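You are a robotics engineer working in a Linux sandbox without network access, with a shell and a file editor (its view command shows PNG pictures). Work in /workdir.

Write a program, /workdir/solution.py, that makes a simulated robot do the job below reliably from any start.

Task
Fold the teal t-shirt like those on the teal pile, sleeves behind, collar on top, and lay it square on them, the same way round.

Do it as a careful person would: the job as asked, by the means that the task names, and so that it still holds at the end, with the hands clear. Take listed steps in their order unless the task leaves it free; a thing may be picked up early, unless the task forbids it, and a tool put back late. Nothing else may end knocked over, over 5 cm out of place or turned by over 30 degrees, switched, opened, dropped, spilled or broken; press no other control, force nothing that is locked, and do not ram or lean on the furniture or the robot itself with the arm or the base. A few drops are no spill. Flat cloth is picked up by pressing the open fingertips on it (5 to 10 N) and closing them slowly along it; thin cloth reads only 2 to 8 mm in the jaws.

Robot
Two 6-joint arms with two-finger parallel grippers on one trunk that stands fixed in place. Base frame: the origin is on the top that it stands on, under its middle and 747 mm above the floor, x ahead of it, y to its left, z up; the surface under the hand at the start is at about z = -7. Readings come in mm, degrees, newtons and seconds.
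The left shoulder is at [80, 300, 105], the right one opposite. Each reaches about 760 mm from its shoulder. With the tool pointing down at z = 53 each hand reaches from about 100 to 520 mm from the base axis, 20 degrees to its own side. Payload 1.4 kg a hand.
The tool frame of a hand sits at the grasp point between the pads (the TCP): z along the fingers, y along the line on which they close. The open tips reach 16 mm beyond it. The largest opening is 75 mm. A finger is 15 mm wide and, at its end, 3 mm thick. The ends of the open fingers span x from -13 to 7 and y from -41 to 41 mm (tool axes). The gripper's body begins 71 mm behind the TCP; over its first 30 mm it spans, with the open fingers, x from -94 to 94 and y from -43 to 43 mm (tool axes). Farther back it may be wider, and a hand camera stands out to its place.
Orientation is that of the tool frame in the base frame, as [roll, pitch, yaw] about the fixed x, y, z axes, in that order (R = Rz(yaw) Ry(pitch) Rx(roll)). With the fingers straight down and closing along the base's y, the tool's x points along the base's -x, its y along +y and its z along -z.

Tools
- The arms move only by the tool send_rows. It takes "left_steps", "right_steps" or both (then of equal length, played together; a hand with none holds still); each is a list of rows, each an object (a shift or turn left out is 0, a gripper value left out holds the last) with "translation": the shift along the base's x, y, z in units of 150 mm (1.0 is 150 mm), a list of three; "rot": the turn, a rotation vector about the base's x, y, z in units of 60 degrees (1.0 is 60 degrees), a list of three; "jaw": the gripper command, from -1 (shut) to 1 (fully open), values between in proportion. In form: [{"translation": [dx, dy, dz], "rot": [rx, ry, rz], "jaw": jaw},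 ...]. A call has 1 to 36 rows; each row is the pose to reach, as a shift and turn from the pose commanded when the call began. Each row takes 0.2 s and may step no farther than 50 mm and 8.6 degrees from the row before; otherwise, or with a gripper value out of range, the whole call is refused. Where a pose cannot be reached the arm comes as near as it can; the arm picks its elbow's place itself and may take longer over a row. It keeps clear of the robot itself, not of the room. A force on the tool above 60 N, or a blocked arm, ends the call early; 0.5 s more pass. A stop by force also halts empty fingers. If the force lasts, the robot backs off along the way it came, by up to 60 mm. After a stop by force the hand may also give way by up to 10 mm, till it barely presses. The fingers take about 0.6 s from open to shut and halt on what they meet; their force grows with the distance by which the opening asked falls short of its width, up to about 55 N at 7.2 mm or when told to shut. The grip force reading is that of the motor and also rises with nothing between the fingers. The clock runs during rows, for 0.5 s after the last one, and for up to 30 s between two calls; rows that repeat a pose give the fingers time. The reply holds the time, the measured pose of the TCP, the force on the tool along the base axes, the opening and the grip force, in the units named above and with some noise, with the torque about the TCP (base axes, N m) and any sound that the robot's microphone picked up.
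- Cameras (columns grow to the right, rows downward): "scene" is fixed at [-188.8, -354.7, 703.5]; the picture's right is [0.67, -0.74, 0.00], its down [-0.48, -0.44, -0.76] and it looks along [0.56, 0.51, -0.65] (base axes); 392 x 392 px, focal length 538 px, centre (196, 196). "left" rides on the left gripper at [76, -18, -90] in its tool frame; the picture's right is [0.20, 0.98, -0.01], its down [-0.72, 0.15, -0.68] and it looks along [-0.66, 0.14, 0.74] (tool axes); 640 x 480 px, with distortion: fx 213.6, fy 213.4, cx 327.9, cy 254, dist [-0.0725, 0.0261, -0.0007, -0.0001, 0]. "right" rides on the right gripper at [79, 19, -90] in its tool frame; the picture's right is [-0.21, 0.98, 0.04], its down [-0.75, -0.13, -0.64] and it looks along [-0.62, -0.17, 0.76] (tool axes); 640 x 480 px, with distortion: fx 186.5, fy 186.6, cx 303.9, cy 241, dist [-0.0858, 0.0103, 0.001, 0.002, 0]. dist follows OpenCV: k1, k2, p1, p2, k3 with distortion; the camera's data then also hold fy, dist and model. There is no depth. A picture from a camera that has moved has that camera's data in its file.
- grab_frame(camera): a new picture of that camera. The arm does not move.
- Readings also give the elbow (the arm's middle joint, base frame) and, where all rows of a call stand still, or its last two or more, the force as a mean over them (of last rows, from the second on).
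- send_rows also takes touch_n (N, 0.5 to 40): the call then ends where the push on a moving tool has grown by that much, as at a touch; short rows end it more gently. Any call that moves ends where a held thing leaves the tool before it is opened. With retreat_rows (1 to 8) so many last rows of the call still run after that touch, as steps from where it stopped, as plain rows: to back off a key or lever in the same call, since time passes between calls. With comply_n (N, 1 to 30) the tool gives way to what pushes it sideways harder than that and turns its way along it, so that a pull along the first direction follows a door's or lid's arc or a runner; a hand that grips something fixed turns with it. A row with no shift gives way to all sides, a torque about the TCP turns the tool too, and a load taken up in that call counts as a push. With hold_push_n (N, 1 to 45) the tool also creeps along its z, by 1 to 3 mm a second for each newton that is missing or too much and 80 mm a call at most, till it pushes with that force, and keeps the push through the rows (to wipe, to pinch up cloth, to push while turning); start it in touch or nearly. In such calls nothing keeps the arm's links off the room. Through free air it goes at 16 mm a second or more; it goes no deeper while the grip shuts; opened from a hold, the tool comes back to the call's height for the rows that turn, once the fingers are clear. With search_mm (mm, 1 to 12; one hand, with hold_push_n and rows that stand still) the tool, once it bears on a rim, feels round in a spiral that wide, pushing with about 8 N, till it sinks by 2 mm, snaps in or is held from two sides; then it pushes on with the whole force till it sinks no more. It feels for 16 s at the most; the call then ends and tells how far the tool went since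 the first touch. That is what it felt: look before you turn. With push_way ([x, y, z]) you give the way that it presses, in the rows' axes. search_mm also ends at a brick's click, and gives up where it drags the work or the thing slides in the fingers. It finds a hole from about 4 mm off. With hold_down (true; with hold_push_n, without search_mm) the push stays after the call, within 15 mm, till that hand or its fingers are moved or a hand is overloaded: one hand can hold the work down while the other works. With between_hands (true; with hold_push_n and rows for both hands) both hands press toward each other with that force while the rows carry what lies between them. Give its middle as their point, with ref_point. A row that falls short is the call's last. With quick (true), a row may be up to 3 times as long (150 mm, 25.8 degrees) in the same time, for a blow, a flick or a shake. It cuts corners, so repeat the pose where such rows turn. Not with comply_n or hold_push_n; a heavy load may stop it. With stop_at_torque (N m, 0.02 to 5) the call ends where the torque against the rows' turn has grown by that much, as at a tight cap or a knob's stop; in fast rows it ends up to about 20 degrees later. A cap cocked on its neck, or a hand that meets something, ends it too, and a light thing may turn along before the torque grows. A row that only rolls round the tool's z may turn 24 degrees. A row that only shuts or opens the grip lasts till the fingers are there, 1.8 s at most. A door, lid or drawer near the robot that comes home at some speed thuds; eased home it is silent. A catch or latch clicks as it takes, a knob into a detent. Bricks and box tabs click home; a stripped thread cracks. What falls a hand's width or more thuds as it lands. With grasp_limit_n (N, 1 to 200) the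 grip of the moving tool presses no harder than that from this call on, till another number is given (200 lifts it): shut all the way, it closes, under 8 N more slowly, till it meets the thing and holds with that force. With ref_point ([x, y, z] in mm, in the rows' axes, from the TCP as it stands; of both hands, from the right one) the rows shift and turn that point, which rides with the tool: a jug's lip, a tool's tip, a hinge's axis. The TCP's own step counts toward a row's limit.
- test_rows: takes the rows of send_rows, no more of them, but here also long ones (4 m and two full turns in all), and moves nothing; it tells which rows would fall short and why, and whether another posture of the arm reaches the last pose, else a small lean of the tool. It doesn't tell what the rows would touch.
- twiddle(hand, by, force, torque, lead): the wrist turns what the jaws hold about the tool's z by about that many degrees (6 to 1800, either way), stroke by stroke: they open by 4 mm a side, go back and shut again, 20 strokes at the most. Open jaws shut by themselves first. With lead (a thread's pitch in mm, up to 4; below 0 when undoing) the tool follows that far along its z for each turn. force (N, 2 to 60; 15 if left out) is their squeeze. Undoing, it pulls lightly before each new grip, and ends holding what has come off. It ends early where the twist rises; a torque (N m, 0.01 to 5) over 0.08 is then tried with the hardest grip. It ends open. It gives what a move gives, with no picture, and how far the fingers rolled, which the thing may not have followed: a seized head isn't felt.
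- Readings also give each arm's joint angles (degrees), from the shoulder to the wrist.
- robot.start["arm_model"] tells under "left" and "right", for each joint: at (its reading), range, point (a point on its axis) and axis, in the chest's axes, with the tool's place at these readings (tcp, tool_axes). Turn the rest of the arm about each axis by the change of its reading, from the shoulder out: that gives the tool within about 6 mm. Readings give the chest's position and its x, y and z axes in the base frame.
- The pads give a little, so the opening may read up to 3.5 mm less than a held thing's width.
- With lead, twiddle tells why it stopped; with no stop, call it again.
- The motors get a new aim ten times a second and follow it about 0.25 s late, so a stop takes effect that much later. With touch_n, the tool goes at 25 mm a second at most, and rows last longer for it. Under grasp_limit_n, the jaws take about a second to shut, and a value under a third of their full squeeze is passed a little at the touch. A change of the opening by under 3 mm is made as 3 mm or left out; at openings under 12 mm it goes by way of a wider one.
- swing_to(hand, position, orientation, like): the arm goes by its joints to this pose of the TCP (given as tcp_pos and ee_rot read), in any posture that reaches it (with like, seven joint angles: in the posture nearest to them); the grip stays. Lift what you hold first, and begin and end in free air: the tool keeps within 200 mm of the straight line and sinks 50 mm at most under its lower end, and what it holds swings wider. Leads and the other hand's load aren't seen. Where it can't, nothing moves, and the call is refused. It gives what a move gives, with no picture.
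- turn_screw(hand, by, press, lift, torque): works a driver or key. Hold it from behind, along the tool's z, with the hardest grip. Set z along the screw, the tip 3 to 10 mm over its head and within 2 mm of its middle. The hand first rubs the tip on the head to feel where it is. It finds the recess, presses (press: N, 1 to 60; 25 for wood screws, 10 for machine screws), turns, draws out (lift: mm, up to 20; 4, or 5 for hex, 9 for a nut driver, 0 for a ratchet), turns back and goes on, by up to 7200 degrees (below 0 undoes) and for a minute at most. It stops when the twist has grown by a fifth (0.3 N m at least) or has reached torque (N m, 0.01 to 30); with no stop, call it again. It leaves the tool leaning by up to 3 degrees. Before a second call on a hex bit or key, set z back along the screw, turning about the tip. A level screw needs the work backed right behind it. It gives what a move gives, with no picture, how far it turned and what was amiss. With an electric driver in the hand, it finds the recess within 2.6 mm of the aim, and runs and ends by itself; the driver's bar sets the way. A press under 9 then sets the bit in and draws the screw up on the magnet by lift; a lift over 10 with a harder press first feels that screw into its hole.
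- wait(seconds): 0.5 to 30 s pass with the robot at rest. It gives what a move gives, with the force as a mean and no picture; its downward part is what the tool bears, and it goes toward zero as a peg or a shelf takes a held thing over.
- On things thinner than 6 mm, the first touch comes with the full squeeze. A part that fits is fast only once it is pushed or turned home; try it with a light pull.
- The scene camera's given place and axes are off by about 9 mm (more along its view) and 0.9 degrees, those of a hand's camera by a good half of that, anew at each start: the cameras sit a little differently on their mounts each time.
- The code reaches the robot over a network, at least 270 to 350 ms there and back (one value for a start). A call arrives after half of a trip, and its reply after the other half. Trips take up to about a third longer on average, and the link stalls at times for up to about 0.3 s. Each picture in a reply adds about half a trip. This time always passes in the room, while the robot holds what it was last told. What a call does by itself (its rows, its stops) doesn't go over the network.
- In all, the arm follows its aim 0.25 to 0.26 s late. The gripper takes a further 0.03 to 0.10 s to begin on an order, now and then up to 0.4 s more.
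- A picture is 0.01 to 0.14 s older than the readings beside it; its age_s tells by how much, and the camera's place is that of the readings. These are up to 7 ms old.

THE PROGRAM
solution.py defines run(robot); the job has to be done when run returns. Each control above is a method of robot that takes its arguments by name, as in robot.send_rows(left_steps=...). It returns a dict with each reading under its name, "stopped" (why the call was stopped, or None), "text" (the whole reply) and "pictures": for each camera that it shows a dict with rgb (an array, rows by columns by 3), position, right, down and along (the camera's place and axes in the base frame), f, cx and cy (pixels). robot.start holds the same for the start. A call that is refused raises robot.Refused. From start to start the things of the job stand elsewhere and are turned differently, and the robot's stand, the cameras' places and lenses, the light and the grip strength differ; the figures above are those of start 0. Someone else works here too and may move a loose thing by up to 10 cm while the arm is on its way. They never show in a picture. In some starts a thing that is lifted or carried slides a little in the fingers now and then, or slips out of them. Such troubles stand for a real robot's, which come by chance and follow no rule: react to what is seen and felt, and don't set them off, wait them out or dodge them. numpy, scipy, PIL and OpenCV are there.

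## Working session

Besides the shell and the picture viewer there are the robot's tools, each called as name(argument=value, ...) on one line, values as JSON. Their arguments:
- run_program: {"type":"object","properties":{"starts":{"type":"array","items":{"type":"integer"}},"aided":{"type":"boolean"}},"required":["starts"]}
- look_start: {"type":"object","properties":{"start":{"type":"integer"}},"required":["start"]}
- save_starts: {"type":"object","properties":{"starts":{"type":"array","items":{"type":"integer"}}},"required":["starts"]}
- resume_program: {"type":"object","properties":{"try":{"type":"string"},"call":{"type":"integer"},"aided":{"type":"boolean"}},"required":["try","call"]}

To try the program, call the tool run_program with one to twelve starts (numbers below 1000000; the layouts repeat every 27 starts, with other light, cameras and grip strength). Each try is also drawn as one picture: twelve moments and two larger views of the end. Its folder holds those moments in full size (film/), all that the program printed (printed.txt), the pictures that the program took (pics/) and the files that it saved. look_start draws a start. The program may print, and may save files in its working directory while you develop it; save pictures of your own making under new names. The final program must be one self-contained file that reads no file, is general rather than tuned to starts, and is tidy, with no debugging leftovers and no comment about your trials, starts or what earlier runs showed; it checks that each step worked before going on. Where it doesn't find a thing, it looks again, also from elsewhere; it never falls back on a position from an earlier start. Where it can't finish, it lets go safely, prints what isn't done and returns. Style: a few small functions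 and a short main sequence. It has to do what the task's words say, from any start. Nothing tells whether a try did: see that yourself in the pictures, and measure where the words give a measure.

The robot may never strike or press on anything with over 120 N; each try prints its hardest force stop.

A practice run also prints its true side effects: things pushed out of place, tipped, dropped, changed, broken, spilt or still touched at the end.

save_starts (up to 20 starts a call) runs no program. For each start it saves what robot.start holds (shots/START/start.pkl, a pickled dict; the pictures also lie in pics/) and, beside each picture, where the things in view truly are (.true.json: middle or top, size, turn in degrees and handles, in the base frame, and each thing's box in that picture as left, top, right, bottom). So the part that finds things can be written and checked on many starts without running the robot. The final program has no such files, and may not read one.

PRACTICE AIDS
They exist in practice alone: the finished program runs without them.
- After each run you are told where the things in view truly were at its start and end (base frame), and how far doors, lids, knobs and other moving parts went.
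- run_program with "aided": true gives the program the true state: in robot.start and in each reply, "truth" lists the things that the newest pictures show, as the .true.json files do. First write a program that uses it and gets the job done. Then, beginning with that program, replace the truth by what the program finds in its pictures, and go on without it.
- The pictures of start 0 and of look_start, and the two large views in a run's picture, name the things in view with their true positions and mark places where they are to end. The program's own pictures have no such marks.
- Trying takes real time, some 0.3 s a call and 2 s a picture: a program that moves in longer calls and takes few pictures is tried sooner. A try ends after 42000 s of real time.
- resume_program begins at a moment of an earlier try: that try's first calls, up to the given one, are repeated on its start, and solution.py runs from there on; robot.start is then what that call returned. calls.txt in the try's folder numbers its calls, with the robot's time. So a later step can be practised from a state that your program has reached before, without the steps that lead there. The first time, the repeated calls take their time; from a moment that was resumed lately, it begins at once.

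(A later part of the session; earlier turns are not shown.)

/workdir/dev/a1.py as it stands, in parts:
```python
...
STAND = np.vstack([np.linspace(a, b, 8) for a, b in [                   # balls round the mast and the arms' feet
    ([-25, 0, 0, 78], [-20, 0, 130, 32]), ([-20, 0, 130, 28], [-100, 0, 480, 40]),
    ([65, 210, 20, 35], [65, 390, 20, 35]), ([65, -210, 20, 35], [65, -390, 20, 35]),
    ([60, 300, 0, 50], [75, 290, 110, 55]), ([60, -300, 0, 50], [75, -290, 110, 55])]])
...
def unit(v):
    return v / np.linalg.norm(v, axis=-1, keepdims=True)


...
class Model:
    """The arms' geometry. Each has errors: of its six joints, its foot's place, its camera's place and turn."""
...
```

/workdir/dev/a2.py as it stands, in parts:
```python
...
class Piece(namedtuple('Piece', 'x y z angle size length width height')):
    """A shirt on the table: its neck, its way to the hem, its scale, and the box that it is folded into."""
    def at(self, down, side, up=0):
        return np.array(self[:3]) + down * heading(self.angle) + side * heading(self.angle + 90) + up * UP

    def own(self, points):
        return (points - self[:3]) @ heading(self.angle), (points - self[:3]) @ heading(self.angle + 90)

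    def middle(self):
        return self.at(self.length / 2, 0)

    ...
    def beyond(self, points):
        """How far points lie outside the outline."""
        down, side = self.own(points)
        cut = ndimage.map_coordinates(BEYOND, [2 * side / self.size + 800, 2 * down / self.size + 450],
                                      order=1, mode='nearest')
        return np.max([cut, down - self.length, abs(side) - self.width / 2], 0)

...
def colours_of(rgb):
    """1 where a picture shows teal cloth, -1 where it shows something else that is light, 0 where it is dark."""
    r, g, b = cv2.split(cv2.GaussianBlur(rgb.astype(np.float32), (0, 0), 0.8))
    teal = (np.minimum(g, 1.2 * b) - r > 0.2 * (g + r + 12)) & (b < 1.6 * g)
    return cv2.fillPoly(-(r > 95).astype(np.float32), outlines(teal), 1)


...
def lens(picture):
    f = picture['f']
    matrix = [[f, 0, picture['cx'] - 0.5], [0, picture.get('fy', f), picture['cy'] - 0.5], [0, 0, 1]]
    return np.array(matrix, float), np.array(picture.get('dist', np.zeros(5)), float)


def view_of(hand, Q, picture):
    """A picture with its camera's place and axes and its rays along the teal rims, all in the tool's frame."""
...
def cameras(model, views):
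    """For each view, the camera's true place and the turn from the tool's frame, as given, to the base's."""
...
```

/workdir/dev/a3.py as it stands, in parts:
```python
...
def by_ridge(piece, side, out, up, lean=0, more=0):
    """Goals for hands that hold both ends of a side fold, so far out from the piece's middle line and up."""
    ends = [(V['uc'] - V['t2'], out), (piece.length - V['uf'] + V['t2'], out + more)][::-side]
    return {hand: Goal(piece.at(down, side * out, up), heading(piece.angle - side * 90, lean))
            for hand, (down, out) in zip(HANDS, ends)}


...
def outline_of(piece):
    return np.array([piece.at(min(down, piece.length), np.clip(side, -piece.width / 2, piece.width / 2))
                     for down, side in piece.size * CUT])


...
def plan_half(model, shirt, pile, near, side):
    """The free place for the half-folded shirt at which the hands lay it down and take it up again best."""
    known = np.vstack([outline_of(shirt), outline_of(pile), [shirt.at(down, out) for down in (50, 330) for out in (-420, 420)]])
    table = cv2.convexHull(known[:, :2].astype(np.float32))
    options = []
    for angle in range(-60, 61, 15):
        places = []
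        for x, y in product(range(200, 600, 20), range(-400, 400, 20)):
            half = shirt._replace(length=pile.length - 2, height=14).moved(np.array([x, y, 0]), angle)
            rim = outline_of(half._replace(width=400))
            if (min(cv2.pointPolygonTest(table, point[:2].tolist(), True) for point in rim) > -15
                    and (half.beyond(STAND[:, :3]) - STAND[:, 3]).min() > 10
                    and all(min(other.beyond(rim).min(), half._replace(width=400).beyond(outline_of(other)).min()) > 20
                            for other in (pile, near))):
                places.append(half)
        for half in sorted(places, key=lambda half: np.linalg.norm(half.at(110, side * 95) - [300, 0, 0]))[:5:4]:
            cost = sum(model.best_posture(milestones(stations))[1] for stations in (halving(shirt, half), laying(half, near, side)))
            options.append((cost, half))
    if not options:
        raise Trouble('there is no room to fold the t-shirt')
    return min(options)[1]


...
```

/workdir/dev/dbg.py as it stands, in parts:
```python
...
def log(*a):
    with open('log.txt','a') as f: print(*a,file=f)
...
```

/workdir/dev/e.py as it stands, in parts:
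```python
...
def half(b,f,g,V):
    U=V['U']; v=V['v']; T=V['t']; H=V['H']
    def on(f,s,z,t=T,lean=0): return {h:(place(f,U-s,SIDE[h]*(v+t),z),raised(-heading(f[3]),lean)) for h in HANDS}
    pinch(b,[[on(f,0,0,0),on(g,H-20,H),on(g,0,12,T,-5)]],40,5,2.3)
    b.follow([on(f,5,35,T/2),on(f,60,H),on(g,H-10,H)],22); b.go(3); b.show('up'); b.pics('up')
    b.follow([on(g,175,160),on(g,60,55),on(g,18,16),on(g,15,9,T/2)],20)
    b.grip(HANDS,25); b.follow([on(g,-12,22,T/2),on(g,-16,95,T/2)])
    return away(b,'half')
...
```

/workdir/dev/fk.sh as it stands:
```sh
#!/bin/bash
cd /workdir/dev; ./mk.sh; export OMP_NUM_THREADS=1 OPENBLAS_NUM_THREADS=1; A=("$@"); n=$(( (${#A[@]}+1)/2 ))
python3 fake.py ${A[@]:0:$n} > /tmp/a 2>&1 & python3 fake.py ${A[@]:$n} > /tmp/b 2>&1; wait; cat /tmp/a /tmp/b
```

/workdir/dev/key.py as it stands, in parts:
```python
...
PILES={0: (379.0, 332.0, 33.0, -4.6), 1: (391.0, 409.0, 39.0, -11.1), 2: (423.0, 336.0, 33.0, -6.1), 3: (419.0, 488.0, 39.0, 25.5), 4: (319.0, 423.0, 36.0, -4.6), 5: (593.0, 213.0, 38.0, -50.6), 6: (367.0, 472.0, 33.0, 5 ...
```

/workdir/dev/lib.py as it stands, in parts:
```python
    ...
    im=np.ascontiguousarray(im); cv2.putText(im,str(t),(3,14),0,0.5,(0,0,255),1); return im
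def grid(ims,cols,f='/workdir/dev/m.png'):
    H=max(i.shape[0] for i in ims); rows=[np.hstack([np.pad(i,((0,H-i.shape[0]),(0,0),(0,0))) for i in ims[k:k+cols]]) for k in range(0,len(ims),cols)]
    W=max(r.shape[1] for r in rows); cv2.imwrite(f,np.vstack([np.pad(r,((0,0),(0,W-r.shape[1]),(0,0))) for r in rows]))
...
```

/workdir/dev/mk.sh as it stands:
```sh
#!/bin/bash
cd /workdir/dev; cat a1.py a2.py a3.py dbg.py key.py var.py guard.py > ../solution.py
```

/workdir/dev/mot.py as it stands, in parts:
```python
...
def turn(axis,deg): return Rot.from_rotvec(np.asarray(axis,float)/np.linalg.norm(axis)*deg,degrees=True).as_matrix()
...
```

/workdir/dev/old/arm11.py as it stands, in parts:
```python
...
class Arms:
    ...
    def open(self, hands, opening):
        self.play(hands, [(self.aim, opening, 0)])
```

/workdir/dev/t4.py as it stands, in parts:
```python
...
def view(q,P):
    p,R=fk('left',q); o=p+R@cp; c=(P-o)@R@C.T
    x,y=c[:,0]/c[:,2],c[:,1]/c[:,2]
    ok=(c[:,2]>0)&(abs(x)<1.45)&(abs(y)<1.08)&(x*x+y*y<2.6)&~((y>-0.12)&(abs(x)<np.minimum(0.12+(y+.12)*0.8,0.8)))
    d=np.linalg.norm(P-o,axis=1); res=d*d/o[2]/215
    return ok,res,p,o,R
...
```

View /workdir/start0/pics/000_scene.png

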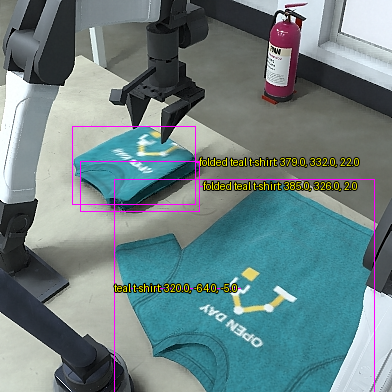

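```bash
cd /workdir/dev && python3 - <<'E'
s=open('a3.py').read()
s=s.replace("""                    and (half.beyond(STAND[:, :3]) - STAND[:, 3]).min() > 10
""","""                    and (half.beyond(STAND[:, :3]) - STAND[:, 3]).min() > 10
                    and min(near.beyond(np.array([goal.place for goal in by_ridge(half, side, 95, 0).values()]))) > 100
""")
open('a3.py','w').write(s)
E
./fk.sh 3 9 14 16 19 26
```

```text
3 sim 210 cpu 42 (428,492,26) (421,252,65) (320,-80,45) 1 (1,19,2) (6,38,12,9) 127s:PILE6l4 129s:PILE-5l4
9 sim 208 cpu 43 (364,439,48) (383,337,75) (380,-60,60) 1 (1,17,12) (6,75,19,13)
14 sim 209 cpu 42 (395,466,23) (406,224,62) (380,-140,45) 1 (1,17,3) (6,38,10,8) 125s:PILE8l4 126s:25floor 126s:PILE-4l4 130s:PILE3l4
16 sim 157 cpu 50 (259,47,56) (259,47,56) (500,-180,60) 1 (27,62,61) (13,51,12,15) 65s:31floor
19 sim 199 cpu 43 (378,411,-70) (380,311,-70) (340,20,-60) -1 (0,16,8) (6,20,12,10)
26 sim 204 cpu 43 (412,440,64) (400,357,76) (320,-60,60) 1 (1,18,3) (6,66,24,14)
```

run_program(starts=[0,1,3,4,5,9,11,12,16,19,23,26], aided=true)

```text
start 0: the program ran to its end; ended at 256 s after 106 calls; force stops 0; side effects: none; picture: runs/018_start0/film.png
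truly, at the start (base frame, mm): teal t-shirt middle [320.0, -64.0, -5.0], its own corners (two of the hem, then the upper outer ends) [[555.0, -226.0, -6.0], [548.0, 107.0, -5.0], [201.0, 186.0, -5.0], [210.0, -318.0, -5.0]], the middle of its top edge [117.0, -68.0, -6.0], 100% lying open; folded teal t-shirt middle [379.0, 332.0, 22.0]; folded teal t-shirt middle [385.0, 326.0, 2.0]
truly, at the end (base frame, mm): teal t-shirt middle [442.0, 328.0, 39.0], its own corners (two of the hem, then the upper outer ends) [[302.0, 327.0, 35.0], [344.0, 335.0, 26.0], [404.0, 268.0, 27.0], [460.0, 372.0, 40.0]], the middle of its top edge [350.0, 366.0, 43.0], 27% lying open; folded teal t-shirt middle [392.0, 336.0, 19.0]; folded teal t-shirt middle [397.0, 332.0, 1.0]

start 1: the program ran to its end; ended at 252 s after 106 calls; force stops 0; side effects: none; picture: runs/018_start1/film.png
truly, at the start (base frame, mm): teal t-shirt middle [304.0, -23.0, 1.0], its own corners (two of the hem, then the upper outer ends) [[544.0, -177.0, 1.0], [527.0, 156.0, 1.0], [177.0, 223.0, 1.0], [203.0, -280.0, 1.0]], the middle of its top edge [102.0, -33.0, 1.0], 100% lying open; folded teal t-shirt middle [391.0, 409.0, 29.0]; folded teal t-shirt middle [396.0, 403.0, 9.0]
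truly, at the end (base frame, mm): teal t-shirt middle [455.0, 406.0, 42.0], its own corners (two of the hem, then the upper outer ends) [[330.0, 427.0, 39.0], [355.0, 428.0, 34.0], [438.0, 387.0, 29.0], [449.0, 440.0, 46.0]], the middle of its top edge [362.0, 431.0, 47.0], 31% lying open; folded teal t-shirt middle [407.0, 418.0, 25.0]; folded teal t-shirt middle [412.0, 413.0, 7.0]

start 3: the program ran to its end; ended at 258 s after 107 calls; force stops 0; side effects: none; picture: runs/018_start3/film.png
truly, at the start (base frame, mm): teal t-shirt middle [359.0, 56.0, 1.0], its own corners (two of the hem, then the upper outer ends) [[618.0, -64.0, 1.0], [556.0, 263.0, 1.0], [200.0, 283.0, 2.0], [294.0, -213.0, 2.0]], the middle of its top edge [160.0, 18.0, 1.0], 100% lying open; folded teal t-shirt middle [419.0, 488.0, 29.0]; folded teal t-shirt middle [427.0, 486.0, 9.0]
truly, at the end (base frame, mm): teal t-shirt middle [466.0, 508.0, 46.0], its own corners (two of the hem, then the upper outer ends) [[376.0, 455.0, 39.0], [358.0, 482.0, 39.0], [472.0, 449.0, 41.0], [411.0, 563.0, 39.0]], the middle of its top edge [401.0, 452.0, 59.0], 25% lying open; folded teal t-shirt middle [430.0, 476.0, 25.0]; folded teal t-shirt middle [440.0, 477.0, 7.0]

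start 4: the program ran to its end; ended at 232 s after 100 calls; force stops 0; side effects: none; picture: runs/018_start4/film.png
truly, at the start (base frame, mm): teal t-shirt middle [314.0, -7.0, -2.0], its own corners (two of the hem, then the upper outer ends) [[561.0, -150.0, -3.0], [528.0, 181.0, -2.0], [176.0, 232.0, -2.0], [225.0, -270.0, -2.0]], the middle of its top edge [112.0, -27.0, -3.0], 100% lying open; folded teal t-shirt middle [319.0, 423.0, 25.0]; folded teal t-shirt middle [325.0, 417.0, 5.0]
truly, at the end (base frame, mm): teal t-shirt middle [386.0, 433.0, 41.0], its own corners (two of the hem, then the upper outer ends) [[238.0, 448.0, 45.0], [293.0, 462.0, 36.0], [396.0, 403.0, 26.0], [352.0, 477.0, 41.0]], the middle of its top edge [294.0, 450.0, 48.0], 30% lying open; folded teal t-shirt middle [339.0, 433.0, 22.0]; folded teal t-shirt middle [344.0, 429.0, 4.0]

start 5: the program ran to its end; ended at 264 s after 108 calls; force stops 0; side effects: none; picture: runs/018_start5/film.png
truly, at the start (base frame, mm): teal t-shirt middle [296.0, 12.0, 1.0], its own corners (two of the hem, then the upper outer ends) [[388.0, -260.0, 0.0], [364.0, 16.0, 14.0], [365.0, 281.0, -1.0], [59.0, -120.0, 0.0]], the middle of its top edge [142.0, 134.0, 0.0], 96% lying open; folded teal t-shirt middle [593.0, 213.0, 28.0]; folded teal t-shirt middle [593.0, 205.0, 8.0]
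truly, at the end (base frame, mm): teal t-shirt middle [615.0, 158.0, 44.0], its own corners (two of the hem, then the upper outer ends) [[511.0, 243.0, 41.0], [527.0, 217.0, 37.0], [557.0, 105.0, 34.0], [648.0, 193.0, 43.0]], the middle of its top edge [572.0, 246.0, 51.0], 25% lying open; folded teal t-shirt middle [583.0, 202.0, 24.0]; folded teal t-shirt middle [586.0, 197.0, 6.0]

start 9: the program ran to its end; ended at 258 s after 108 calls; force stops 0; side effects: none; picture: runs/018_start9/film.png
truly, at the start (base frame, mm): teal t-shirt middle [392.0, -12.0, -2.0], its own corners (two of the hem, then the upper outer ends) [[638.0, -156.0, -2.0], [607.0, 175.0, -2.0], [254.0, 229.0, -1.0], [301.0, -273.0, -1.0]], the middle of its top edge [190.0, -30.0, -2.0], 100% lying open; folded teal t-shirt middle [357.0, 432.0, 26.0]; folded teal t-shirt middle [366.0, 433.0, 6.0]
truly, at the end (base frame, mm): teal t-shirt middle [371.0, 476.0, 44.0], its own corners (two of the hem, then the upper outer ends) [[310.0, 381.0, 31.0], [307.0, 407.0, 32.0], [418.0, 451.0, 42.0], [292.0, 481.0, 37.0]], the middle of its top edge [327.0, 392.0, 41.0], 26% lying open; folded teal t-shirt middle [352.0, 440.0, 23.0]; folded teal t-shirt middle [360.0, 444.0, 5.0]

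start 11: the program ran to its end; ended at 264 s after 109 calls; force stops 0; side effects: none; picture: runs/018_start11/film.png
truly, at the start (base frame, mm): teal t-shirt middle [323.0, -125.0, 1.0], its own corners (two of the hem, then the upper outer ends) [[561.0, -282.0, 0.0], [548.0, 51.0, 1.0], [200.0, 123.0, 1.0], [218.0, -381.0, 1.0]], the middle of its top edge [121.0, -132.0, 0.0], 100% lying open; folded teal t-shirt middle [418.0, 244.0, 28.0]; folded teal t-shirt middle [425.0, 239.0, 8.0]
truly, at the end (base frame, mm): teal t-shirt middle [468.0, 242.0, 47.0], its own corners (two of the hem, then the upper outer ends) [[330.0, 197.0, 41.0], [391.0, 218.0, 30.0], [506.0, 216.0, 34.0], [433.0, 275.0, 44.0]], the middle of its top edge [372.0, 236.0, 48.0], 28% lying open; folded teal t-shirt middle [437.0, 232.0, 26.0]; folded teal t-shirt middle [443.0, 228.0, 7.0]

start 12: the program ran to its end; ended at 239 s after 105 calls; force stops 0; side effects: none; picture: runs/018_start12/film.png
truly, at the start (base frame, mm): teal t-shirt middle [345.0, -71.0, -2.0], its own corners (two of the hem, then the upper outer ends) [[583.0, -222.0, -4.0], [567.0, 111.0, -3.0], [193.0, 133.0, -4.0], [239.0, -321.0, -3.0]], the middle of its top edge [149.0, -70.0, -4.0], 99% lying open; folded teal t-shirt middle [397.0, 334.0, 25.0]; folded teal t-shirt middle [404.0, 330.0, 5.0]
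truly, at the end (base frame, mm): teal t-shirt middle [465.0, 350.0, 41.0], its own corners (two of the hem, then the upper outer ends) [[333.0, 323.0, 34.0], [354.0, 349.0, 31.0], [467.0, 308.0, 28.0], [467.0, 389.0, 43.0]], the middle of its top edge [380.0, 350.0, 51.0], 28% lying open; folded teal t-shirt middle [415.0, 346.0, 22.0]; folded teal t-shirt middle [421.0, 341.0, 4.0]

start 16: the program ran to its end; ended at 190 s after 77 calls; force stops 0; side effects: od tee is still touched; picture: runs/018_start16/film.png
truly, at the start (base frame, mm): teal t-shirt middle [482.0, -331.0, -4.0], its own corners (two of the hem, then the upper outer ends) [[746.0, -223.0, -5.0], [464.0, -47.0, -4.0], [208.0, -294.0, -3.0], [635.0, -562.0, -4.0]], the middle of its top edge [375.0, -503.0, -5.0], 100% lying open; folded teal t-shirt middle [253.0, 39.0, 23.0]; folded teal t-shirt middle [261.0, 41.0, 3.0]
truly, at the end (base frame, mm): teal t-shirt middle [272.0, 59.0, 237.0], its own corners (two of the hem, then the upper outer ends) [[313.0, -29.0, 72.0], [273.0, 14.0, 269.0], [234.0, 63.0, 191.0], [310.0, 73.0, 50.0]], the middle of its top edge [313.0, -23.0, 289.0], 12% lying open; folded teal t-shirt middle [253.0, 39.0, 23.0]; folded teal t-shirt middle [261.0, 41.0, 3.0]
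crash

start 19: the program ran to its end; ended at 234 s after 101 calls; force stops 0; side effects: none; picture: runs/018_start19/film.png
truly, at the start (base frame, mm): teal t-shirt middle [327.0, -19.0, 0.0], its own corners (two of the hem, then the upper outer ends) [[558.0, -187.0, 0.0], [560.0, 146.0, 0.0], [214.0, 234.0, 1.0], [211.0, -270.0, 1.0]], the middle of its top edge [125.0, -18.0, 0.0], 100% lying open; folded teal t-shirt middle [375.0, 420.0, 28.0]; folded teal t-shirt middle [372.0, 412.0, 8.0]
truly, at the end (base frame, mm): teal t-shirt middle [383.0, 383.0, 43.0], its own corners (two of the hem, then the upper outer ends) [[303.0, 470.0, 46.0], [342.0, 498.0, 40.0], [325.0, 408.0, 30.0], [424.0, 353.0, 51.0]], the middle of its top edge [344.0, 467.0, 54.0], 30% lying open; folded teal t-shirt middle [372.0, 426.0, 25.0]; folded teal t-shirt middle [368.0, 421.0, 7.0]

start 23: the program ran to its end; ended at 245 s after 103 calls; force stops 0; side effects: none; picture: runs/018_start23/film.png
truly, at the start (base frame, mm): teal t-shirt middle [324.0, -53.0, -4.0], its own corners (two of the hem, then the upper outer ends) [[555.0, -221.0, -4.0], [556.0, 112.0, -4.0], [210.0, 199.0, -3.0], [209.0, -305.0, -4.0]], the middle of its top edge [121.0, -52.0, -4.0], 100% lying open; folded teal t-shirt middle [454.0, 400.0, 24.0]; folded teal t-shirt middle [459.0, 393.0, 4.0]
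truly, at the end (base frame, mm): teal t-shirt middle [512.0, 395.0, 42.0], its own corners (two of the hem, then the upper outer ends) [[383.0, 426.0, 34.0], [407.0, 414.0, 28.0], [502.0, 353.0, 24.0], [516.0, 423.0, 44.0]], the middle of its top edge [418.0, 423.0, 49.0], 26% lying open; folded teal t-shirt middle [467.0, 400.0, 21.0]; folded teal t-shirt middle [472.0, 394.0, 3.0]

start 26: the program ran to its end; ended at 259 s after 109 calls; force stops 0; side effects: none; picture: runs/018_start26/film.png
truly, at the start (base frame, mm): teal t-shirt middle [284.0, -21.0, -1.0], its own corners (two of the hem, then the upper outer ends) [[516.0, -187.0, -2.0], [516.0, 146.0, -1.0], [170.0, 231.0, -1.0], [170.0, -274.0, -1.0]], the middle of its top edge [82.0, -21.0, -2.0], 100% lying open; folded teal t-shirt middle [408.0, 431.0, 26.0]; folded teal t-shirt middle [416.0, 434.0, 6.0]
truly, at the end (base frame, mm): teal t-shirt middle [437.0, 556.0, 34.0], its own corners (two of the hem, then the upper outer ends) [[317.0, 574.0, -2.0], [420.0, 539.0, 40.0], [481.0, 585.0, 19.0], [368.0, 585.0, 2.0]], the middle of its top edge [480.0, 452.0, 45.0], 20% lying open; folded teal t-shirt middle [401.0, 439.0, 23.0]; folded teal t-shirt middle [410.0, 446.0, 5.0]
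```

```bash
cd /workdir/dev; cat ../runs/018_start0/log.txt; tail -12 ../runs/018_start16/log.txt; cat v1.py ev.py; ls ../runs/018_start0 ../runs/018_start0/film
```

```text
variant 0 None
plan 367 shirt (115,-74,-7,1,1,438,600,2) pile (288,335,-7,-5,1,192,180,33) near (290,246,-7,-18,1,192,180,33) half (258,-52,-7,-30,1,190,600,14) side (-1)
shut 485 94.7 | l (307,71,-4) err (-1,1,0) Fz 9.6 gap 4.8 | r (313,-211,-4) err (-2,2,1) Fz 9.3 gap 4.5
up 616 100.5 | l (267,114,233) err (-5,2,-2) Fz 4.2 gap 4.5 | r (118,-144,233) err (1,-2,-1) Fz -3.0 gap 4.2
half 814 half (224,-30,-7,-29,1,234,600,14)
slid 830 135.3 | l (381,195,26) err (-4,7,-11) Fz -0.4 gap 75.0 | r (376,-264,209) err (3,-0,1) Fz 1.1 gap 75.0
near 855 near (301,264,-7,-31,1,192,180,33)
shut 964 168.0 | l (213,-131,-4) err (1,-0,3) Fz 9.7 gap 3.6 | r (363,-215,-4) err (1,1,4) Fz 9.5 gap 6.6
shut 1170 175.3 | l (213,-131,-4) err (-0,-1,3) Fz 7.8 gap 3.6 | r (363,-215,-4) err (-0,1,5) Fz 7.5 gap 6.6
shut 1353 182.5 | l (213,-131,-4) err (0,3,2) Fz 12.4 gap 3.9 | r (363,-215,-4) err (-0,1,4) Fz 11.5 gap 6.6
hang 1624 189.4 | l (260,116,311) err (2,-0,-5) Fz 4.1 gap 3.6 | r (408,28,311) err (-3,-7,-9) Fz 3.7 gap 6.0
over 1852 194.5 | l (338,248,275) err (-1,-2,2) Fz 2.8 gap 3.6 | r (486,160,275) err (-0,1,-12) Fz -4.8 gap 4.8
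over 2060 199.2 | l (382,324,195) err (-0,1,-1) Fz 3.1 gap 3.6 | r (530,236,195) err (-1,1,2) Fz -0.4 gap 4.8
laid 2273 205.0 | l (320,218,81) err (2,2,-1) Fz -2.6 gap 3.6 | r (468,131,81) err (9,2,8) Fz 0.9 gap 4.5
laid 2460 208.8 | l (301,186,41) err (1,-0,2) Fz 2.9 gap 3.6 | r (445,91,41) err (2,1,-9) Fz 2.1 gap 4.5
end 2629 stack (301,266,-7,-29,1,229,182,48)
back 2840 stack (300,352,-7,-8,1,229,182,48)
    lay_on_pile(arms, half, near, side)
    ~~~~~~~~~~~^^^^^^^^^^^^^^^^^^^^^^^^
  File "solution.py", line 626, in lay_on_pile
    arms.settle(2)
    ~~~~~~~~~~~^^^
  File "solution.py", line 258, in settle
    self.go(rest)
    ~~~~~~~^^^^^^
  File "solution.py", line 250, in go
    raise Trouble('a move was stopped: ' + self.reading['stopped'])
<run_path>.Trouble: a move was stopped: stopped in row 2 (right hand): the arm was blocked; the commanded pose is now the measured one

exec(open('/workdir/dev/lib.py').read())
ims=[]
for d in runs(sys.argv[1]):
    for e in pickle.load(open(d+'/log.pkl','rb')):
        if e['tag'] in sys.argv[3:]:
            if e['tag'] in ('end','end2','back'):
                c=[t for t in e['truth'] if 'folded' in t['name']][0]['centre']; im=top(e['pics']['left'],z=45,x=(c[0]+190,c[0]-170),y=(c[1]+160,c[1]-160),s=1.3)
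            else: im=top(e['pics']['right'],x=(480,100),y=(300,-280),s=2)
            ims.append(label(im,d.split('start')[-1]+e['tag']))
grid(ims,int(sys.argv[2]))
exec(open('/workdir/dev/cal.py').read()); exec(open('/workdir/dev/key.py').read())
I=lambda a:'('+','.join(f'{x:4.0f}' for x in np.ravel(a))+')'
print('st   centre      neck        hemR        hemL        sleeveL     sleeveR    top  corners   (pile frame from its truth centre; ideal neck -97,0 hem -97,-+20 sleeves -8,-+66)')
for d in runs(sys.argv[1]):
    i=int(d.split('start')[-1].split('_')[0]); E=[e for e in pickle.load(open(d+'/log.pkl','rb')) if e['tag']==sys.argv[2] and len({t['centre'][2] for t in e['truth']})>2]
    if not E: print(i,'-'); continue
    T=E[-1]['truth']; t=[t for t in T if t['name']=='teal t-shirt'][0]; p=max([t for t in T if 'folded' in t['name']],key=lambda t:t['centre'][2])
    a=PILES[i%27][3]; C=np.array(p['corners'])[:,:2]; f=np.r_[p['centre'],a]; c=loc(f,C); c=c[np.argsort(c[:,0])[:2]]; e=c[1]-c[0]
    if abs(np.linalg.norm(e)-184)<7: f[3]+=(np.degrees(np.arctan2(e[0],-e[1]))+90)%180-90
    print(f'{i:3d}',*[I(loc(f,np.array(x))) for x in [t['centre'],t['neck']]+t['own_corners']],f"{t['top_z']-p['top_z']:3.0f}",*[I(x) for x in loc(f,np.array(t['corners']))],f'{a:.0f} {f[3]-a:.0f}',t['lies_open'])
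../runs/018_start0:
calls.txt
film
film.png
log.pkl
log.txt
pics
printed.txt
solution.py

../runs/018_start0/film:
00_0s.png
01_16s.png
02_27s.png
03_51s.png
04_95s.png
05_120s.png
06_143s.png
07_172s.png
08_191s.png
09_206s.png
10_224s.png
11_256s.png
```

View /workdir/runs/018_start0/film.png

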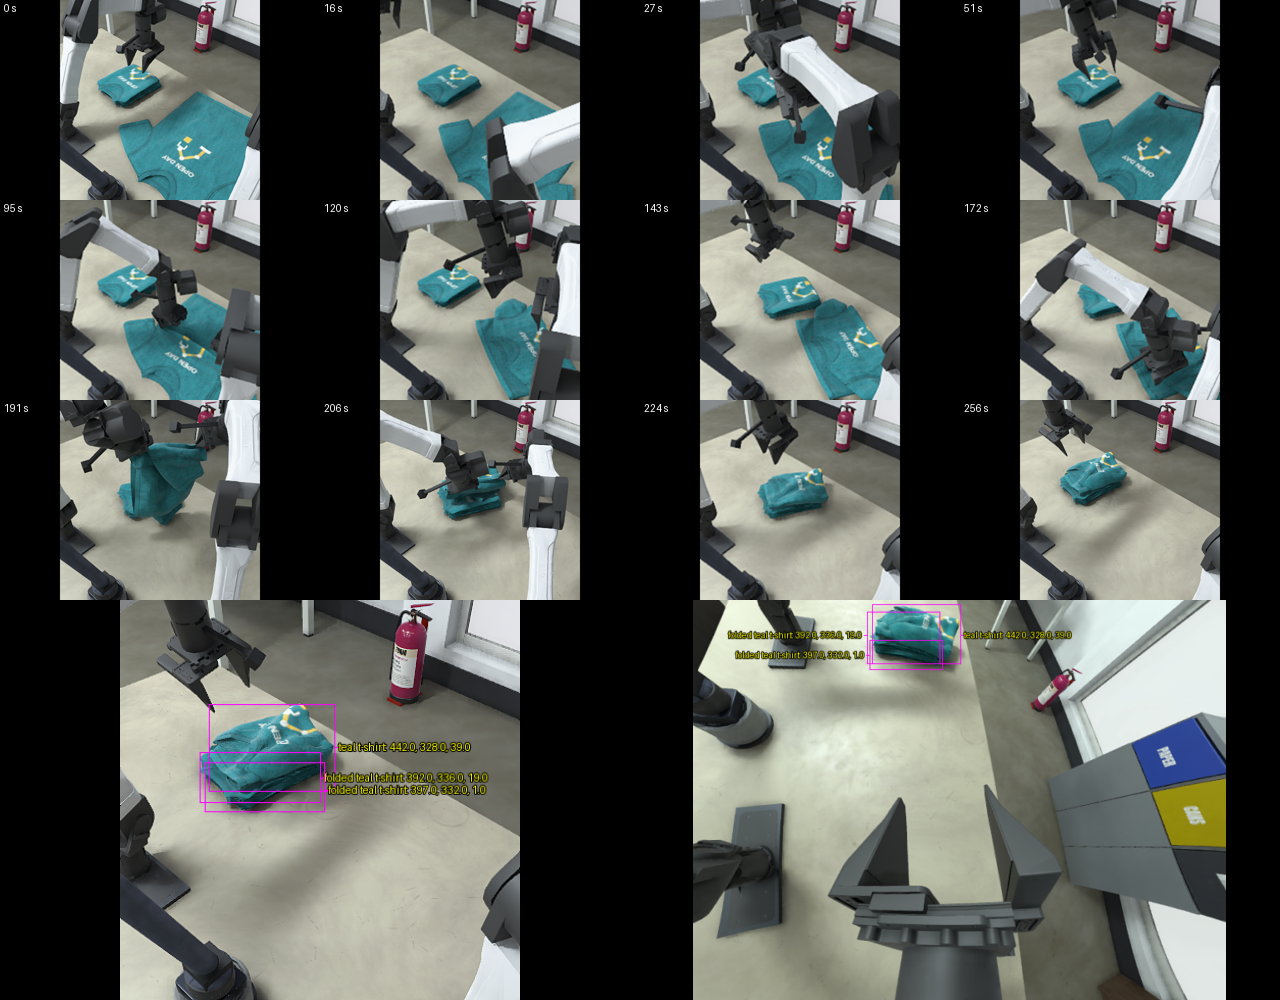

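```bash
cd /workdir/dev; cat lib.py | head -60; cat > nl.py <<'E'
"""tools for the new log format"""
import sys,glob,pickle,os
exec(open('/workdir/dev/a1.py').read()+open('/workdir/dev/a2.py').read()+open('/workdir/dev/a3.py').read()+open('/workdir/dev/key.py').read())
np.set_printoptions(precision=1,suppress=True,linewidth=200)
I=lambda a:'('+','.join(f'{x:.0f}' for x in np.ravel(a))+')'
def runs(r,only=None):
    D=sorted((int(d.split('start')[-1].split('_')[0]),d) for d in glob.glob(f'/workdir/runs/{int(r):03d}_start*'))
    return [(i,pickle.load(open(d+'/log.pkl','rb'))) for i,d in D if (only is None or i in only) and os.path.exists(d+'/log.pkl')]
def entry(L,tag,k=0): return ([e for e in L if e['tag']==tag]+[None]*9)[k]
def vw(e): return [view_of(*v) for v in e['views'] if v[0]!='scene']
def ortho(model,view,piece,up,u=(-60,280),v=(-150,150),s=1.0):
    U,Vv=np.meshgrid(np.arange(u[1],u[0],-s),np.arange(v[1],v[0],-s),indexing='ij')
    P=piece.at(U[...,None],Vv[...,None],up); (place,),(turn,)=cameras(model,[view])
    p=(P-place).reshape(-1,3)@turn@view.axes; px=cv2.projectPoints(p,np.zeros(3),np.zeros(3),*lens(view.picture))[0].reshape(*U.shape,2).astype(np.float32)
    px[(unit(p)[:,2]<.35).reshape(U.shape)]=-9
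    return cv2.remap(view.picture['rgb'],px[...,0],px[...,1],cv2.INTER_LINEAR)
def mark(im,piece,pts,col,u=(-60,280),v=(-150,150),s=1.0,line=True):
    a,b=piece.own(np.array(pts,float)); q=np.c_[(v[1]-b)/s,(u[1]-a)/s].round().astype(np.int32)
    if line: cv2.polylines(im,[q],True,col,1)
    else: [cv2.circle(im,tuple(map(int,x)),3,col,-1) for x in q]
    return im
def label(im,t): im=np.ascontiguousarray(im); cv2.putText(im,str(t),(3,14),0,.5,(0,0,0),3); cv2.putText(im,str(t),(3,14),0,.5,(255,255,0),1); return im
def grid(ims,c,f='/workdir/dev/m.png'):
    ims=ims+[np.zeros_like(ims[0])]*(-len(ims)%c); cv2.imwrite(f,np.vstack([np.hstack(ims[k:k+c]) for k in range(0,len(ims),c)])[...,::-1])
def tpiles(e): return sorted([t for t in e['truth'] if 'folded' in t['name']],key=lambda t:-t['centre'][2])
def tshirt(e): return ([t for t in e['truth'] if t['name']=='teal t-shirt']+[None])[0]
E
cat > t30.py <<'E'
exec(open('/workdir/dev/nl.py').read())
for i,L in runs(18):
    e=entry(L,'plan'); S,P=Piece(*e['shirt']),Piece(*e['pile']); t=tshirt(e); p=tpiles(e)
    print(i,'shirt',I(S.own(np.array(t['neck']))),[I(S.own(np.array(c))) for c in t['own_corners'][:2]],'dz',round(S.z-t['neck'][2]),f'{S.size:.3f}','pile',I(P[5:]),'c',I(P.own(np.array(p[0]['centre']))),'da',round(P.angle-PILES[i][3],1),'top',round(p[0]['top_z']-S.z))
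i,L=runs(18,[0])[0]; e=entry(L,'plan'); print(tpiles(e)); M=Model(e['errors']); P=Piece(*e['pile']); ims=[]
for k,v in enumerate(vw(e)):
    if v.hand=='left':
        im=ortho(M,v,P,28); mark(im,P,outline_of(P),(255,0,0)); [mark(im,P,t['corners'],c) for t,c in zip(tpiles(e),[(255,255,0),(255,0,255)])]; ims.append(label(im,k))
grid(ims[:8],4)
E
OMP_NUM_THREADS=1 python3 t30.py
```

```text
import sys,glob,pickle,json
for f in ('kin','vis'): exec(open(f'/workdir/dev/{f}.py').read())
np.set_printoptions(precision=1,suppress=True,linewidth=200,floatmode='fixed',sign=' ')
def mq(r,h): return ik(h,r[h+'_tcp_pos'],Rot.from_euler('xyz',r[h+'_ee_rot'],degrees=True).as_matrix())
def truth(i):
    th={}
    for c in ['scene','left','right']:
        for t in json.load(open(f'/workdir/shots/{i%27}/pics/000_{c}.true.json'))['things']: th[t['centre'][2]]=t
    return [th[k] for k in sorted(th)]
def top(p,z=0,x=(640,60),y=(300,-330),s=2.):
    X,Y=np.meshgrid(np.arange(x[0],x[1],-s),np.arange(y[0],y[1],-s),indexing='ij')
    uv=proj(p,np.stack([X,Y,X*0+z],-1)).astype(np.float32)
    return cv2.remap(p['rgb'][:,:,::-1],uv[...,0],uv[...,1],1)
def label(im,t):
    im=np.ascontiguousarray(im); cv2.putText(im,str(t),(3,14),0,0.5,(0,0,255),1); return im
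def grid(ims,cols,f='/workdir/dev/m.png'):
    H=max(i.shape[0] for i in ims); rows=[np.hstack([np.pad(i,((0,H-i.shape[0]),(0,0),(0,0))) for i in ims[k:k+cols]]) for k in range(0,len(ims),cols)]
    W=max(r.shape[1] for r in rows); cv2.imwrite(f,np.vstack([np.pad(r,((0,0),(0,W-r.shape[1]),(0,0))) for r in rows]))
def runs(n): return sorted(glob.glob(f'/workdir/runs/{int(n):03d}_start*'),key=lambda d:int(d.split('start')[-1].split('_')[0]))
def pile_frame(t):
    C=np.array(t['corners'])[:,:2]; E=np.roll(C,-1,0)-C; e=E[np.argmin(abs(np.linalg.norm(E,axis=1)-186))]
    return np.array(t['centre'][:2]),np.degrees(np.arctan2(e[0],-e[1]))
0 shirt (2,6) ['(436,-162)', '(437,171)'] dz -1 1.007 pile (192,180,33) c (91,5) da -0.5 top 40
1 shirt (2,4) ['(434,-166)', '(437,167)'] dz -1 1.005 pile (191,177,35) c (92,2) da -0.3 top 39
3 shirt (-2,2) ['(432,-167)', '(434,166)'] dz -3 1.008 pile (192,179,34) c (85,2) da -1.1 top 41
4 shirt (1,6) ['(436,-160)', '(435,172)'] dz -1 1.009 pile (191,179,35) c (86,3) da -0.6 top 40
5 shirt (-4,-4) ['(431,-167)', '(244,37)'] dz -4 1.003 pile (196,177,36) c (87,-8) da -0.6 top 42
9 shirt (4,4) ['(439,-161)', '(438,171)'] dz -3 1.006 pile (193,178,33) c (92,6) da -1.4 top 41
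11 shirt (1,-2) ['(433,-174)', '(437,160)'] dz 1 1.003 pile (190,175,38) c (94,-5) da -0.1 top 38
12 shirt (13,7) ['(438,-170)', '(441,164)'] dz 4 0.990 pile (184,172,39) c (98,-1) da 0.5 top 35
16 shirt (5,3) ['(439,-164)', '(440,168)'] dz -3 1.007 pile (194,179,33) c (91,4) da -1.3 top 42
19 shirt (4,3) ['(437,-165)', '(439,168)'] dz 1 1.004 pile (194,180,32) c (91,3) da -0.4 top 37
23 shirt (4,3) ['(437,-168)', '(440,165)'] dz 2 1.004 pile (192,178,35) c (94,1) da -0.0 top 36
26 shirt (1,-1) ['(434,-170)', '(436,163)'] dz -1 1.009 pile (189,176,38) c (85,3) da -0.4 top 40
[{'name': 'folded teal t-shirt', 'centre': [379.0, 332.0, 22.0], 'corners': [[498.0, 394.0, 24.0], [298.0, 432.0, 27.0], [283.0, 247.0, 29.0], [487.0, 255.0, 25.0]], 'top_z': 33.0}, {'name': 'folded teal t-shirt', 'centre': [385.0, 326.0, 2.0], 'corners': [[309.0, 429.0, 9.0], [286.0, 245.0, 10.0], [489.0, 244.0, 6.0], [506.0, 382.0, 5.0]], 'top_z': 12.0}]
```

View /workdir/dev/m.png

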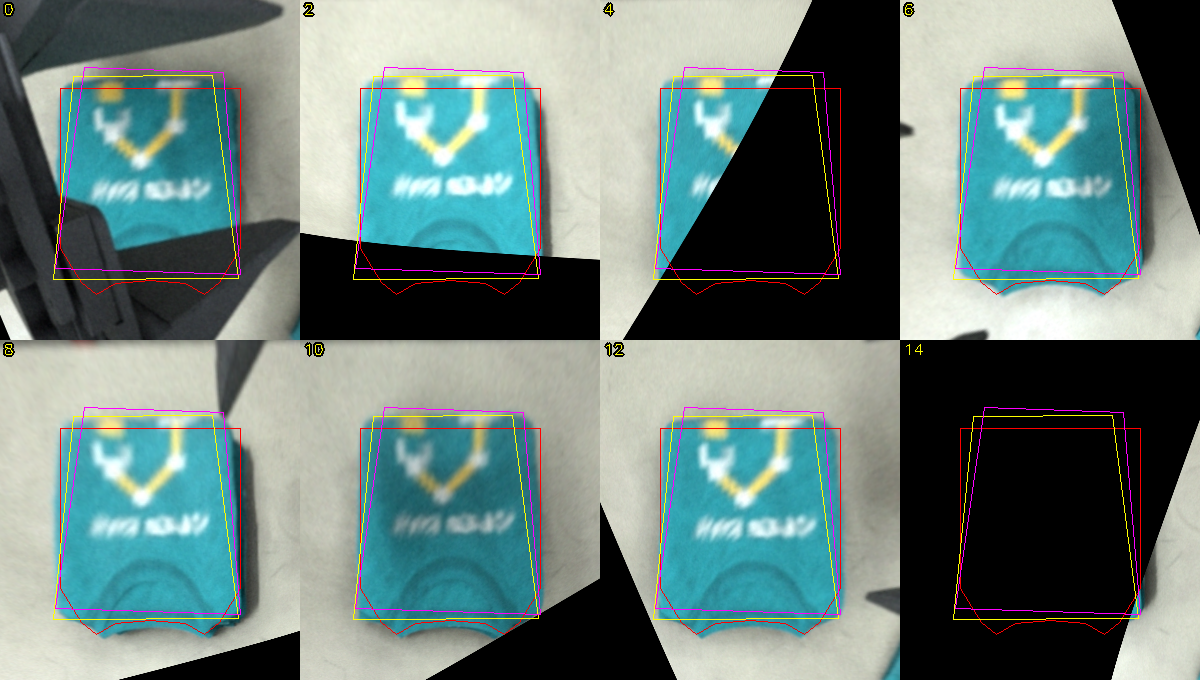

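```bash
cd /workdir/dev; cat > v3.py <<'E'
"""v3.py RUN tag key up cols [starts]: best ortho view of a fitted piece per start"""
exec(open('/workdir/dev/nl.py').read())
R,tag,key,up,cols=sys.argv[1:6]; only=[int(x) for x in sys.argv[6:]] or None; ims=[]
for i,L in runs(R,only):
  for e in [e for e in L if e['tag']==tag]:
    M=Model(e['errors']); P=Piece(*e[key]); W=vw(e); box=dict(u=(-70,290),v=(-290,290),s=1.5) if key=='half' else dict(u=(-60,280),v=(-150,150),s=1.0) if key!='shirt' else dict(u=(-70,500),v=(-300,300),s=2)
    O=[ortho(M,v,P,float(up),**box) for v in W]; pl,_=cameras(M,W)
    sc=[(colours_of(o)!=0).mean()+.5*unit(p-P.middle())[2] for o,p in zip(O,pl)]; im=O[int(np.argmax(sc))]
    mark(im,P,outline_of(P),(255,0,0),**box); t=tshirt(e)
    if t: mark(im,P,t['own_corners'][:2],(255,0,255),**box,line=False); mark(im,P,[t['neck']]+t['own_corners'][2:],(255,255,0),**box,line=False)
    if key!='half' and tpiles(e): mark(im,P,tpiles(e)[0]['corners'],(0,0,255),**box)
    ims.append(label(im,i))
grid(ims,int(cols))
E
OMP_NUM_THREADS=1 python3 v3.py 18 half half 8 3
```

```text
(no output)
```

View /workdir/dev/m.png

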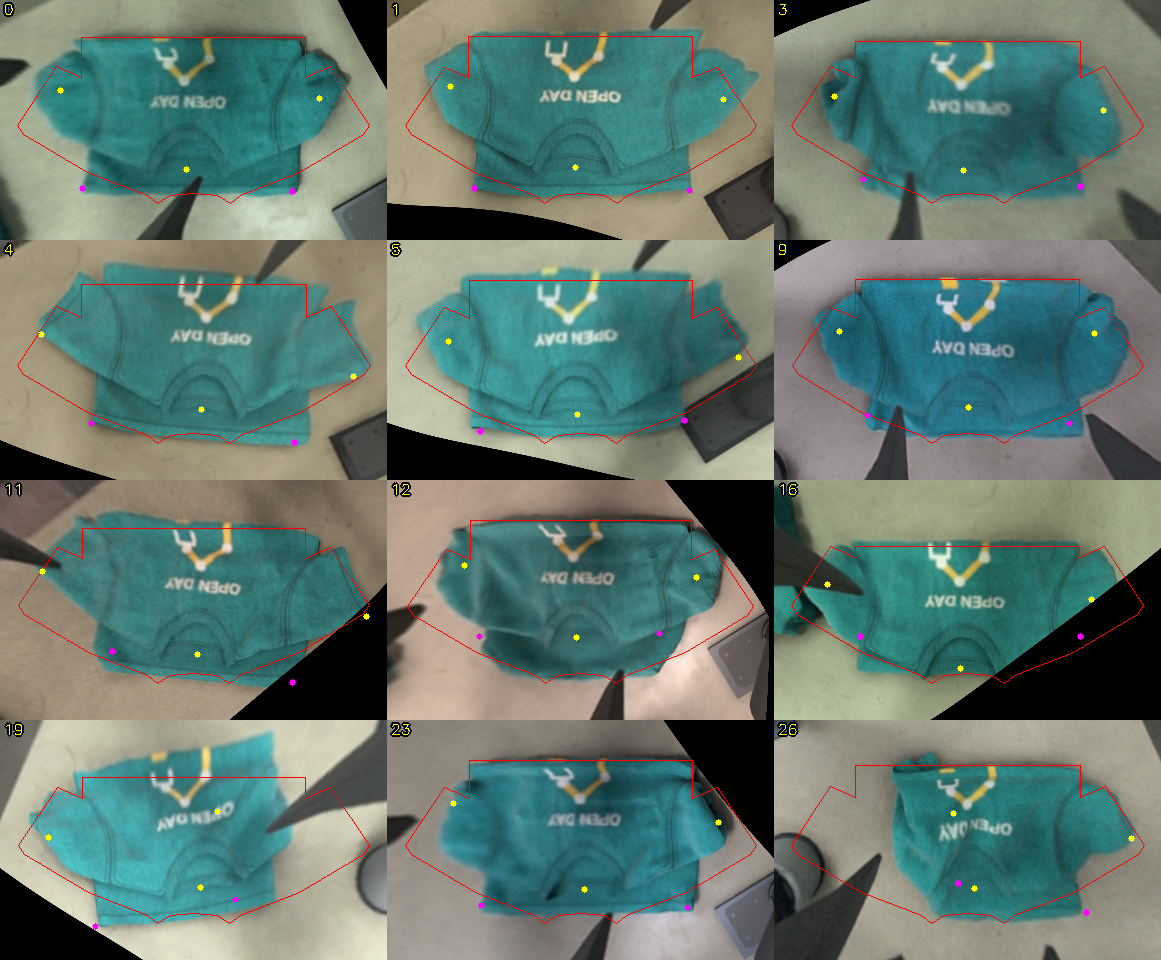

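```bash
cd /workdir/runs; for s in 19 26 12 16; do echo $s; sed -n '2,6p' 018_start$s/log.txt | cut -c1-190; ls 018_start$s/film | tr '\n' ' '; echo; done; cat ../dev/mont.py; grep -c . 018_start19/calls.txt
```

```text
19
plan 348 shirt (121,-21,1,-0,1,437,600,2) pile (343,505,1,-71,1,194,180,32) near (344,405,1,-71,1,194,180,32) half (292,123,1,-60,1,192,600,14) side (-1)
shut 459 89.2 | l (317,119,4) err (1,-0,-2) Fz 9.3 gap 4.7 | r (316,-162,4) err (-2,-0,-2) Fz 6.8 gap 4.3
up 717 100.7 | l (384,262,241) err (-13,-2,-3) Fz -5.2 gap 4.3 | r (127,112,241) err (8,10,1) Fz -5.5 gap 3.9
half 889 half (264,149,1,-71,1,205,600,14)
slid 915 135.9 | l (376,293,33) err (-2,2,-10) Fz 0.0 gap 74.9 | r (385,-265,216) err (-0,2,-3) Fz -0.7 gap 74.9
00_0s.png 01_11s.png 02_35s.png 03_50s.png 04_98s.png 05_115s.png 06_140s.png 07_158s.png 08_177s.png 09_186s.png 10_214s.png 11_234s.png 
26
plan 342 shirt (81,-20,-3,0,1,439,600,2) pile (374,353,-3,64,1,189,176,38) near (379,265,-3,76,1,189,176,38) half (253,-141,-3,60,1,187,600,14) side (1)
shut 465 91.0 | l (271,122,0) err (2,-3,2) Fz 9.5 gap 4.0 | r (273,-160,0) err (-2,2,3) Fz 11.0 gap 3.8
up 766 104.4 | l (85,-135,237) err (11,-5,-1) Fz -6.3 gap 3.8 | r (343,-284,237) err (-16,4,-5) Fz -6.7 gap 3.5
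half 894 half (215,-168,-3,65,1,223,600,14)
slid 908 136.6 | l (399,337,35) err (4,5,-14) Fz 2.3 gap 75.0 | r (385,-268,221) err (2,-0,-1) Fz -1.7 gap 75.0
00_0s.png 01_16s.png 02_27s.png 03_51s.png 04_100s.png 05_117s.png 06_147s.png 07_169s.png 08_193s.png 09_208s.png 10_224s.png 11_259s.png 
12
plan 359 shirt (136,-78,-0,3,1,431,600,2) pile (302,312,-0,13,1,184,172,39) near (306,241,-0,-19,1,184,172,39) half (201,-35,-0,-30,1,182,600,14) side (-1)
shut 492 93.5 | l (314,71,3) err (-2,-2,-1) Fz 7.5 gap 3.8 | r (330,-206,3) err (-2,0,-3) Fz 9.4 gap 3.8
up 633 99.9 | l (202,135,240) err (-4,4,-2) Fz 3.6 gap 3.8 | r (55,-119,240) err (2,-1,-2) Fz -5.8 gap 3.6
half 792 half (161,-11,-0,-31,1,230,600,14)
slid 808 131.1 | l (393,191,38) err (-10,8,-16) Fz -0.2 gap 75.1 | r (384,-265,223) err (6,-3,1) Fz 2.3 gap 74.5
00_0s.png 01_11s.png 02_35s.png 03_49s.png 04_100s.png 05_115s.png 06_140s.png 07_162s.png 08_178s.png 09_189s.png 10_221s.png 11_239s.png 
16
plan 393 shirt (375,-509,-8,58,1,438,600,2) pile (203,-37,-8,54,1,194,179,33) near (203,-37,-8,54,1,194,179,33) half (372,-308,-8,45,1,192,600,14) side (1)
shut 549 98.1 | l (359,-268,-4) err (2,-3,4) Fz 5.1 gap 4.2 | r (598,-417,-5) err (1,-1,4) Fz 10.4 gap 3.7
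up 677 104.4 | l (214,-255,232) err (1,-6,-7) Fz 6.6 gap 4.0 | r (425,-466,232) err (-6,2,-12) Fz 5.7 gap 3.5
half 839 half (366,-307,-8,42,1,191,600,14)
shut 947 139.9 | l (427,-123,-5) err (2,2,2) Fz 9.0 gap 3.5 | r (332,-213,-5) err (16,3,10) Fz 10.0 gap 8.4
00_0s.png 01_11s.png 02_25s.png 03_35s.png 04_55s.png 05_98s.png 06_111s.png 07_126s.png 08_142s.png 09_149s.png 10_172s.png 11_190s.png 
import sys,cv2,numpy as np,glob
# mont.py cols height files...
cols,H=int(sys.argv[1]),int(sys.argv[2]); ims=[]
for f in sys.argv[3:]:
    im=cv2.imread(f); im=cv2.resize(im,(round(im.shape[1]*H/im.shape[0]),H),interpolation=cv2.INTER_AREA if H<im.shape[0] else cv2.INTER_CUBIC)
    cv2.putText(im,f.split('/')[-1][:-4],(4,14),0,0.5,(0,0,255),1); ims.append(im)
rows=[np.hstack(ims[i:i+cols]) for i in range(0,len(ims),cols)]
W=max(r.shape[1] for r in rows)
cv2.imwrite('/workdir/dev/m.png',np.vstack([np.pad(r,((0,0),(0,W-r.shape[1]),(0,0))) for r in rows]))
101
```

```bash
cd /workdir/runs; python3 ../dev/mont.py 3 400 018_start19/film/04* 018_start26/film/04* 018_start12/film/04* 018_start16/film/{08,10,11}*; sed -n '6,9p' 018_start16/log.txt | cut -c1-190
```

```text
shut 947 139.9 | l (427,-123,-5) err (2,2,2) Fz 9.0 gap 3.5 | r (332,-213,-5) err (16,3,10) Fz 10.0 gap 8.4
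shut 1207 147.3 | l (427,-123,-5) err (-1,-1,2) Fz 12.1 gap 4.0 | r (332,-213,-5) err (15,4,10) Fz 6.6 gap 8.4
shut 1481 155.1 | l (427,-123,-5) err (-1,-0,0) Fz 15.9 gap 4.2 | r (332,-213,-5) err (13,3,7) Fz 13.7 gap 8.1
!!STOP 163.2 None right hand out of reach, approached as far as the arm can: row 31 (row 31: joint 4 at its end (1 is at the shoulder); short by 7.0 mm and 2.0 degrees)
```

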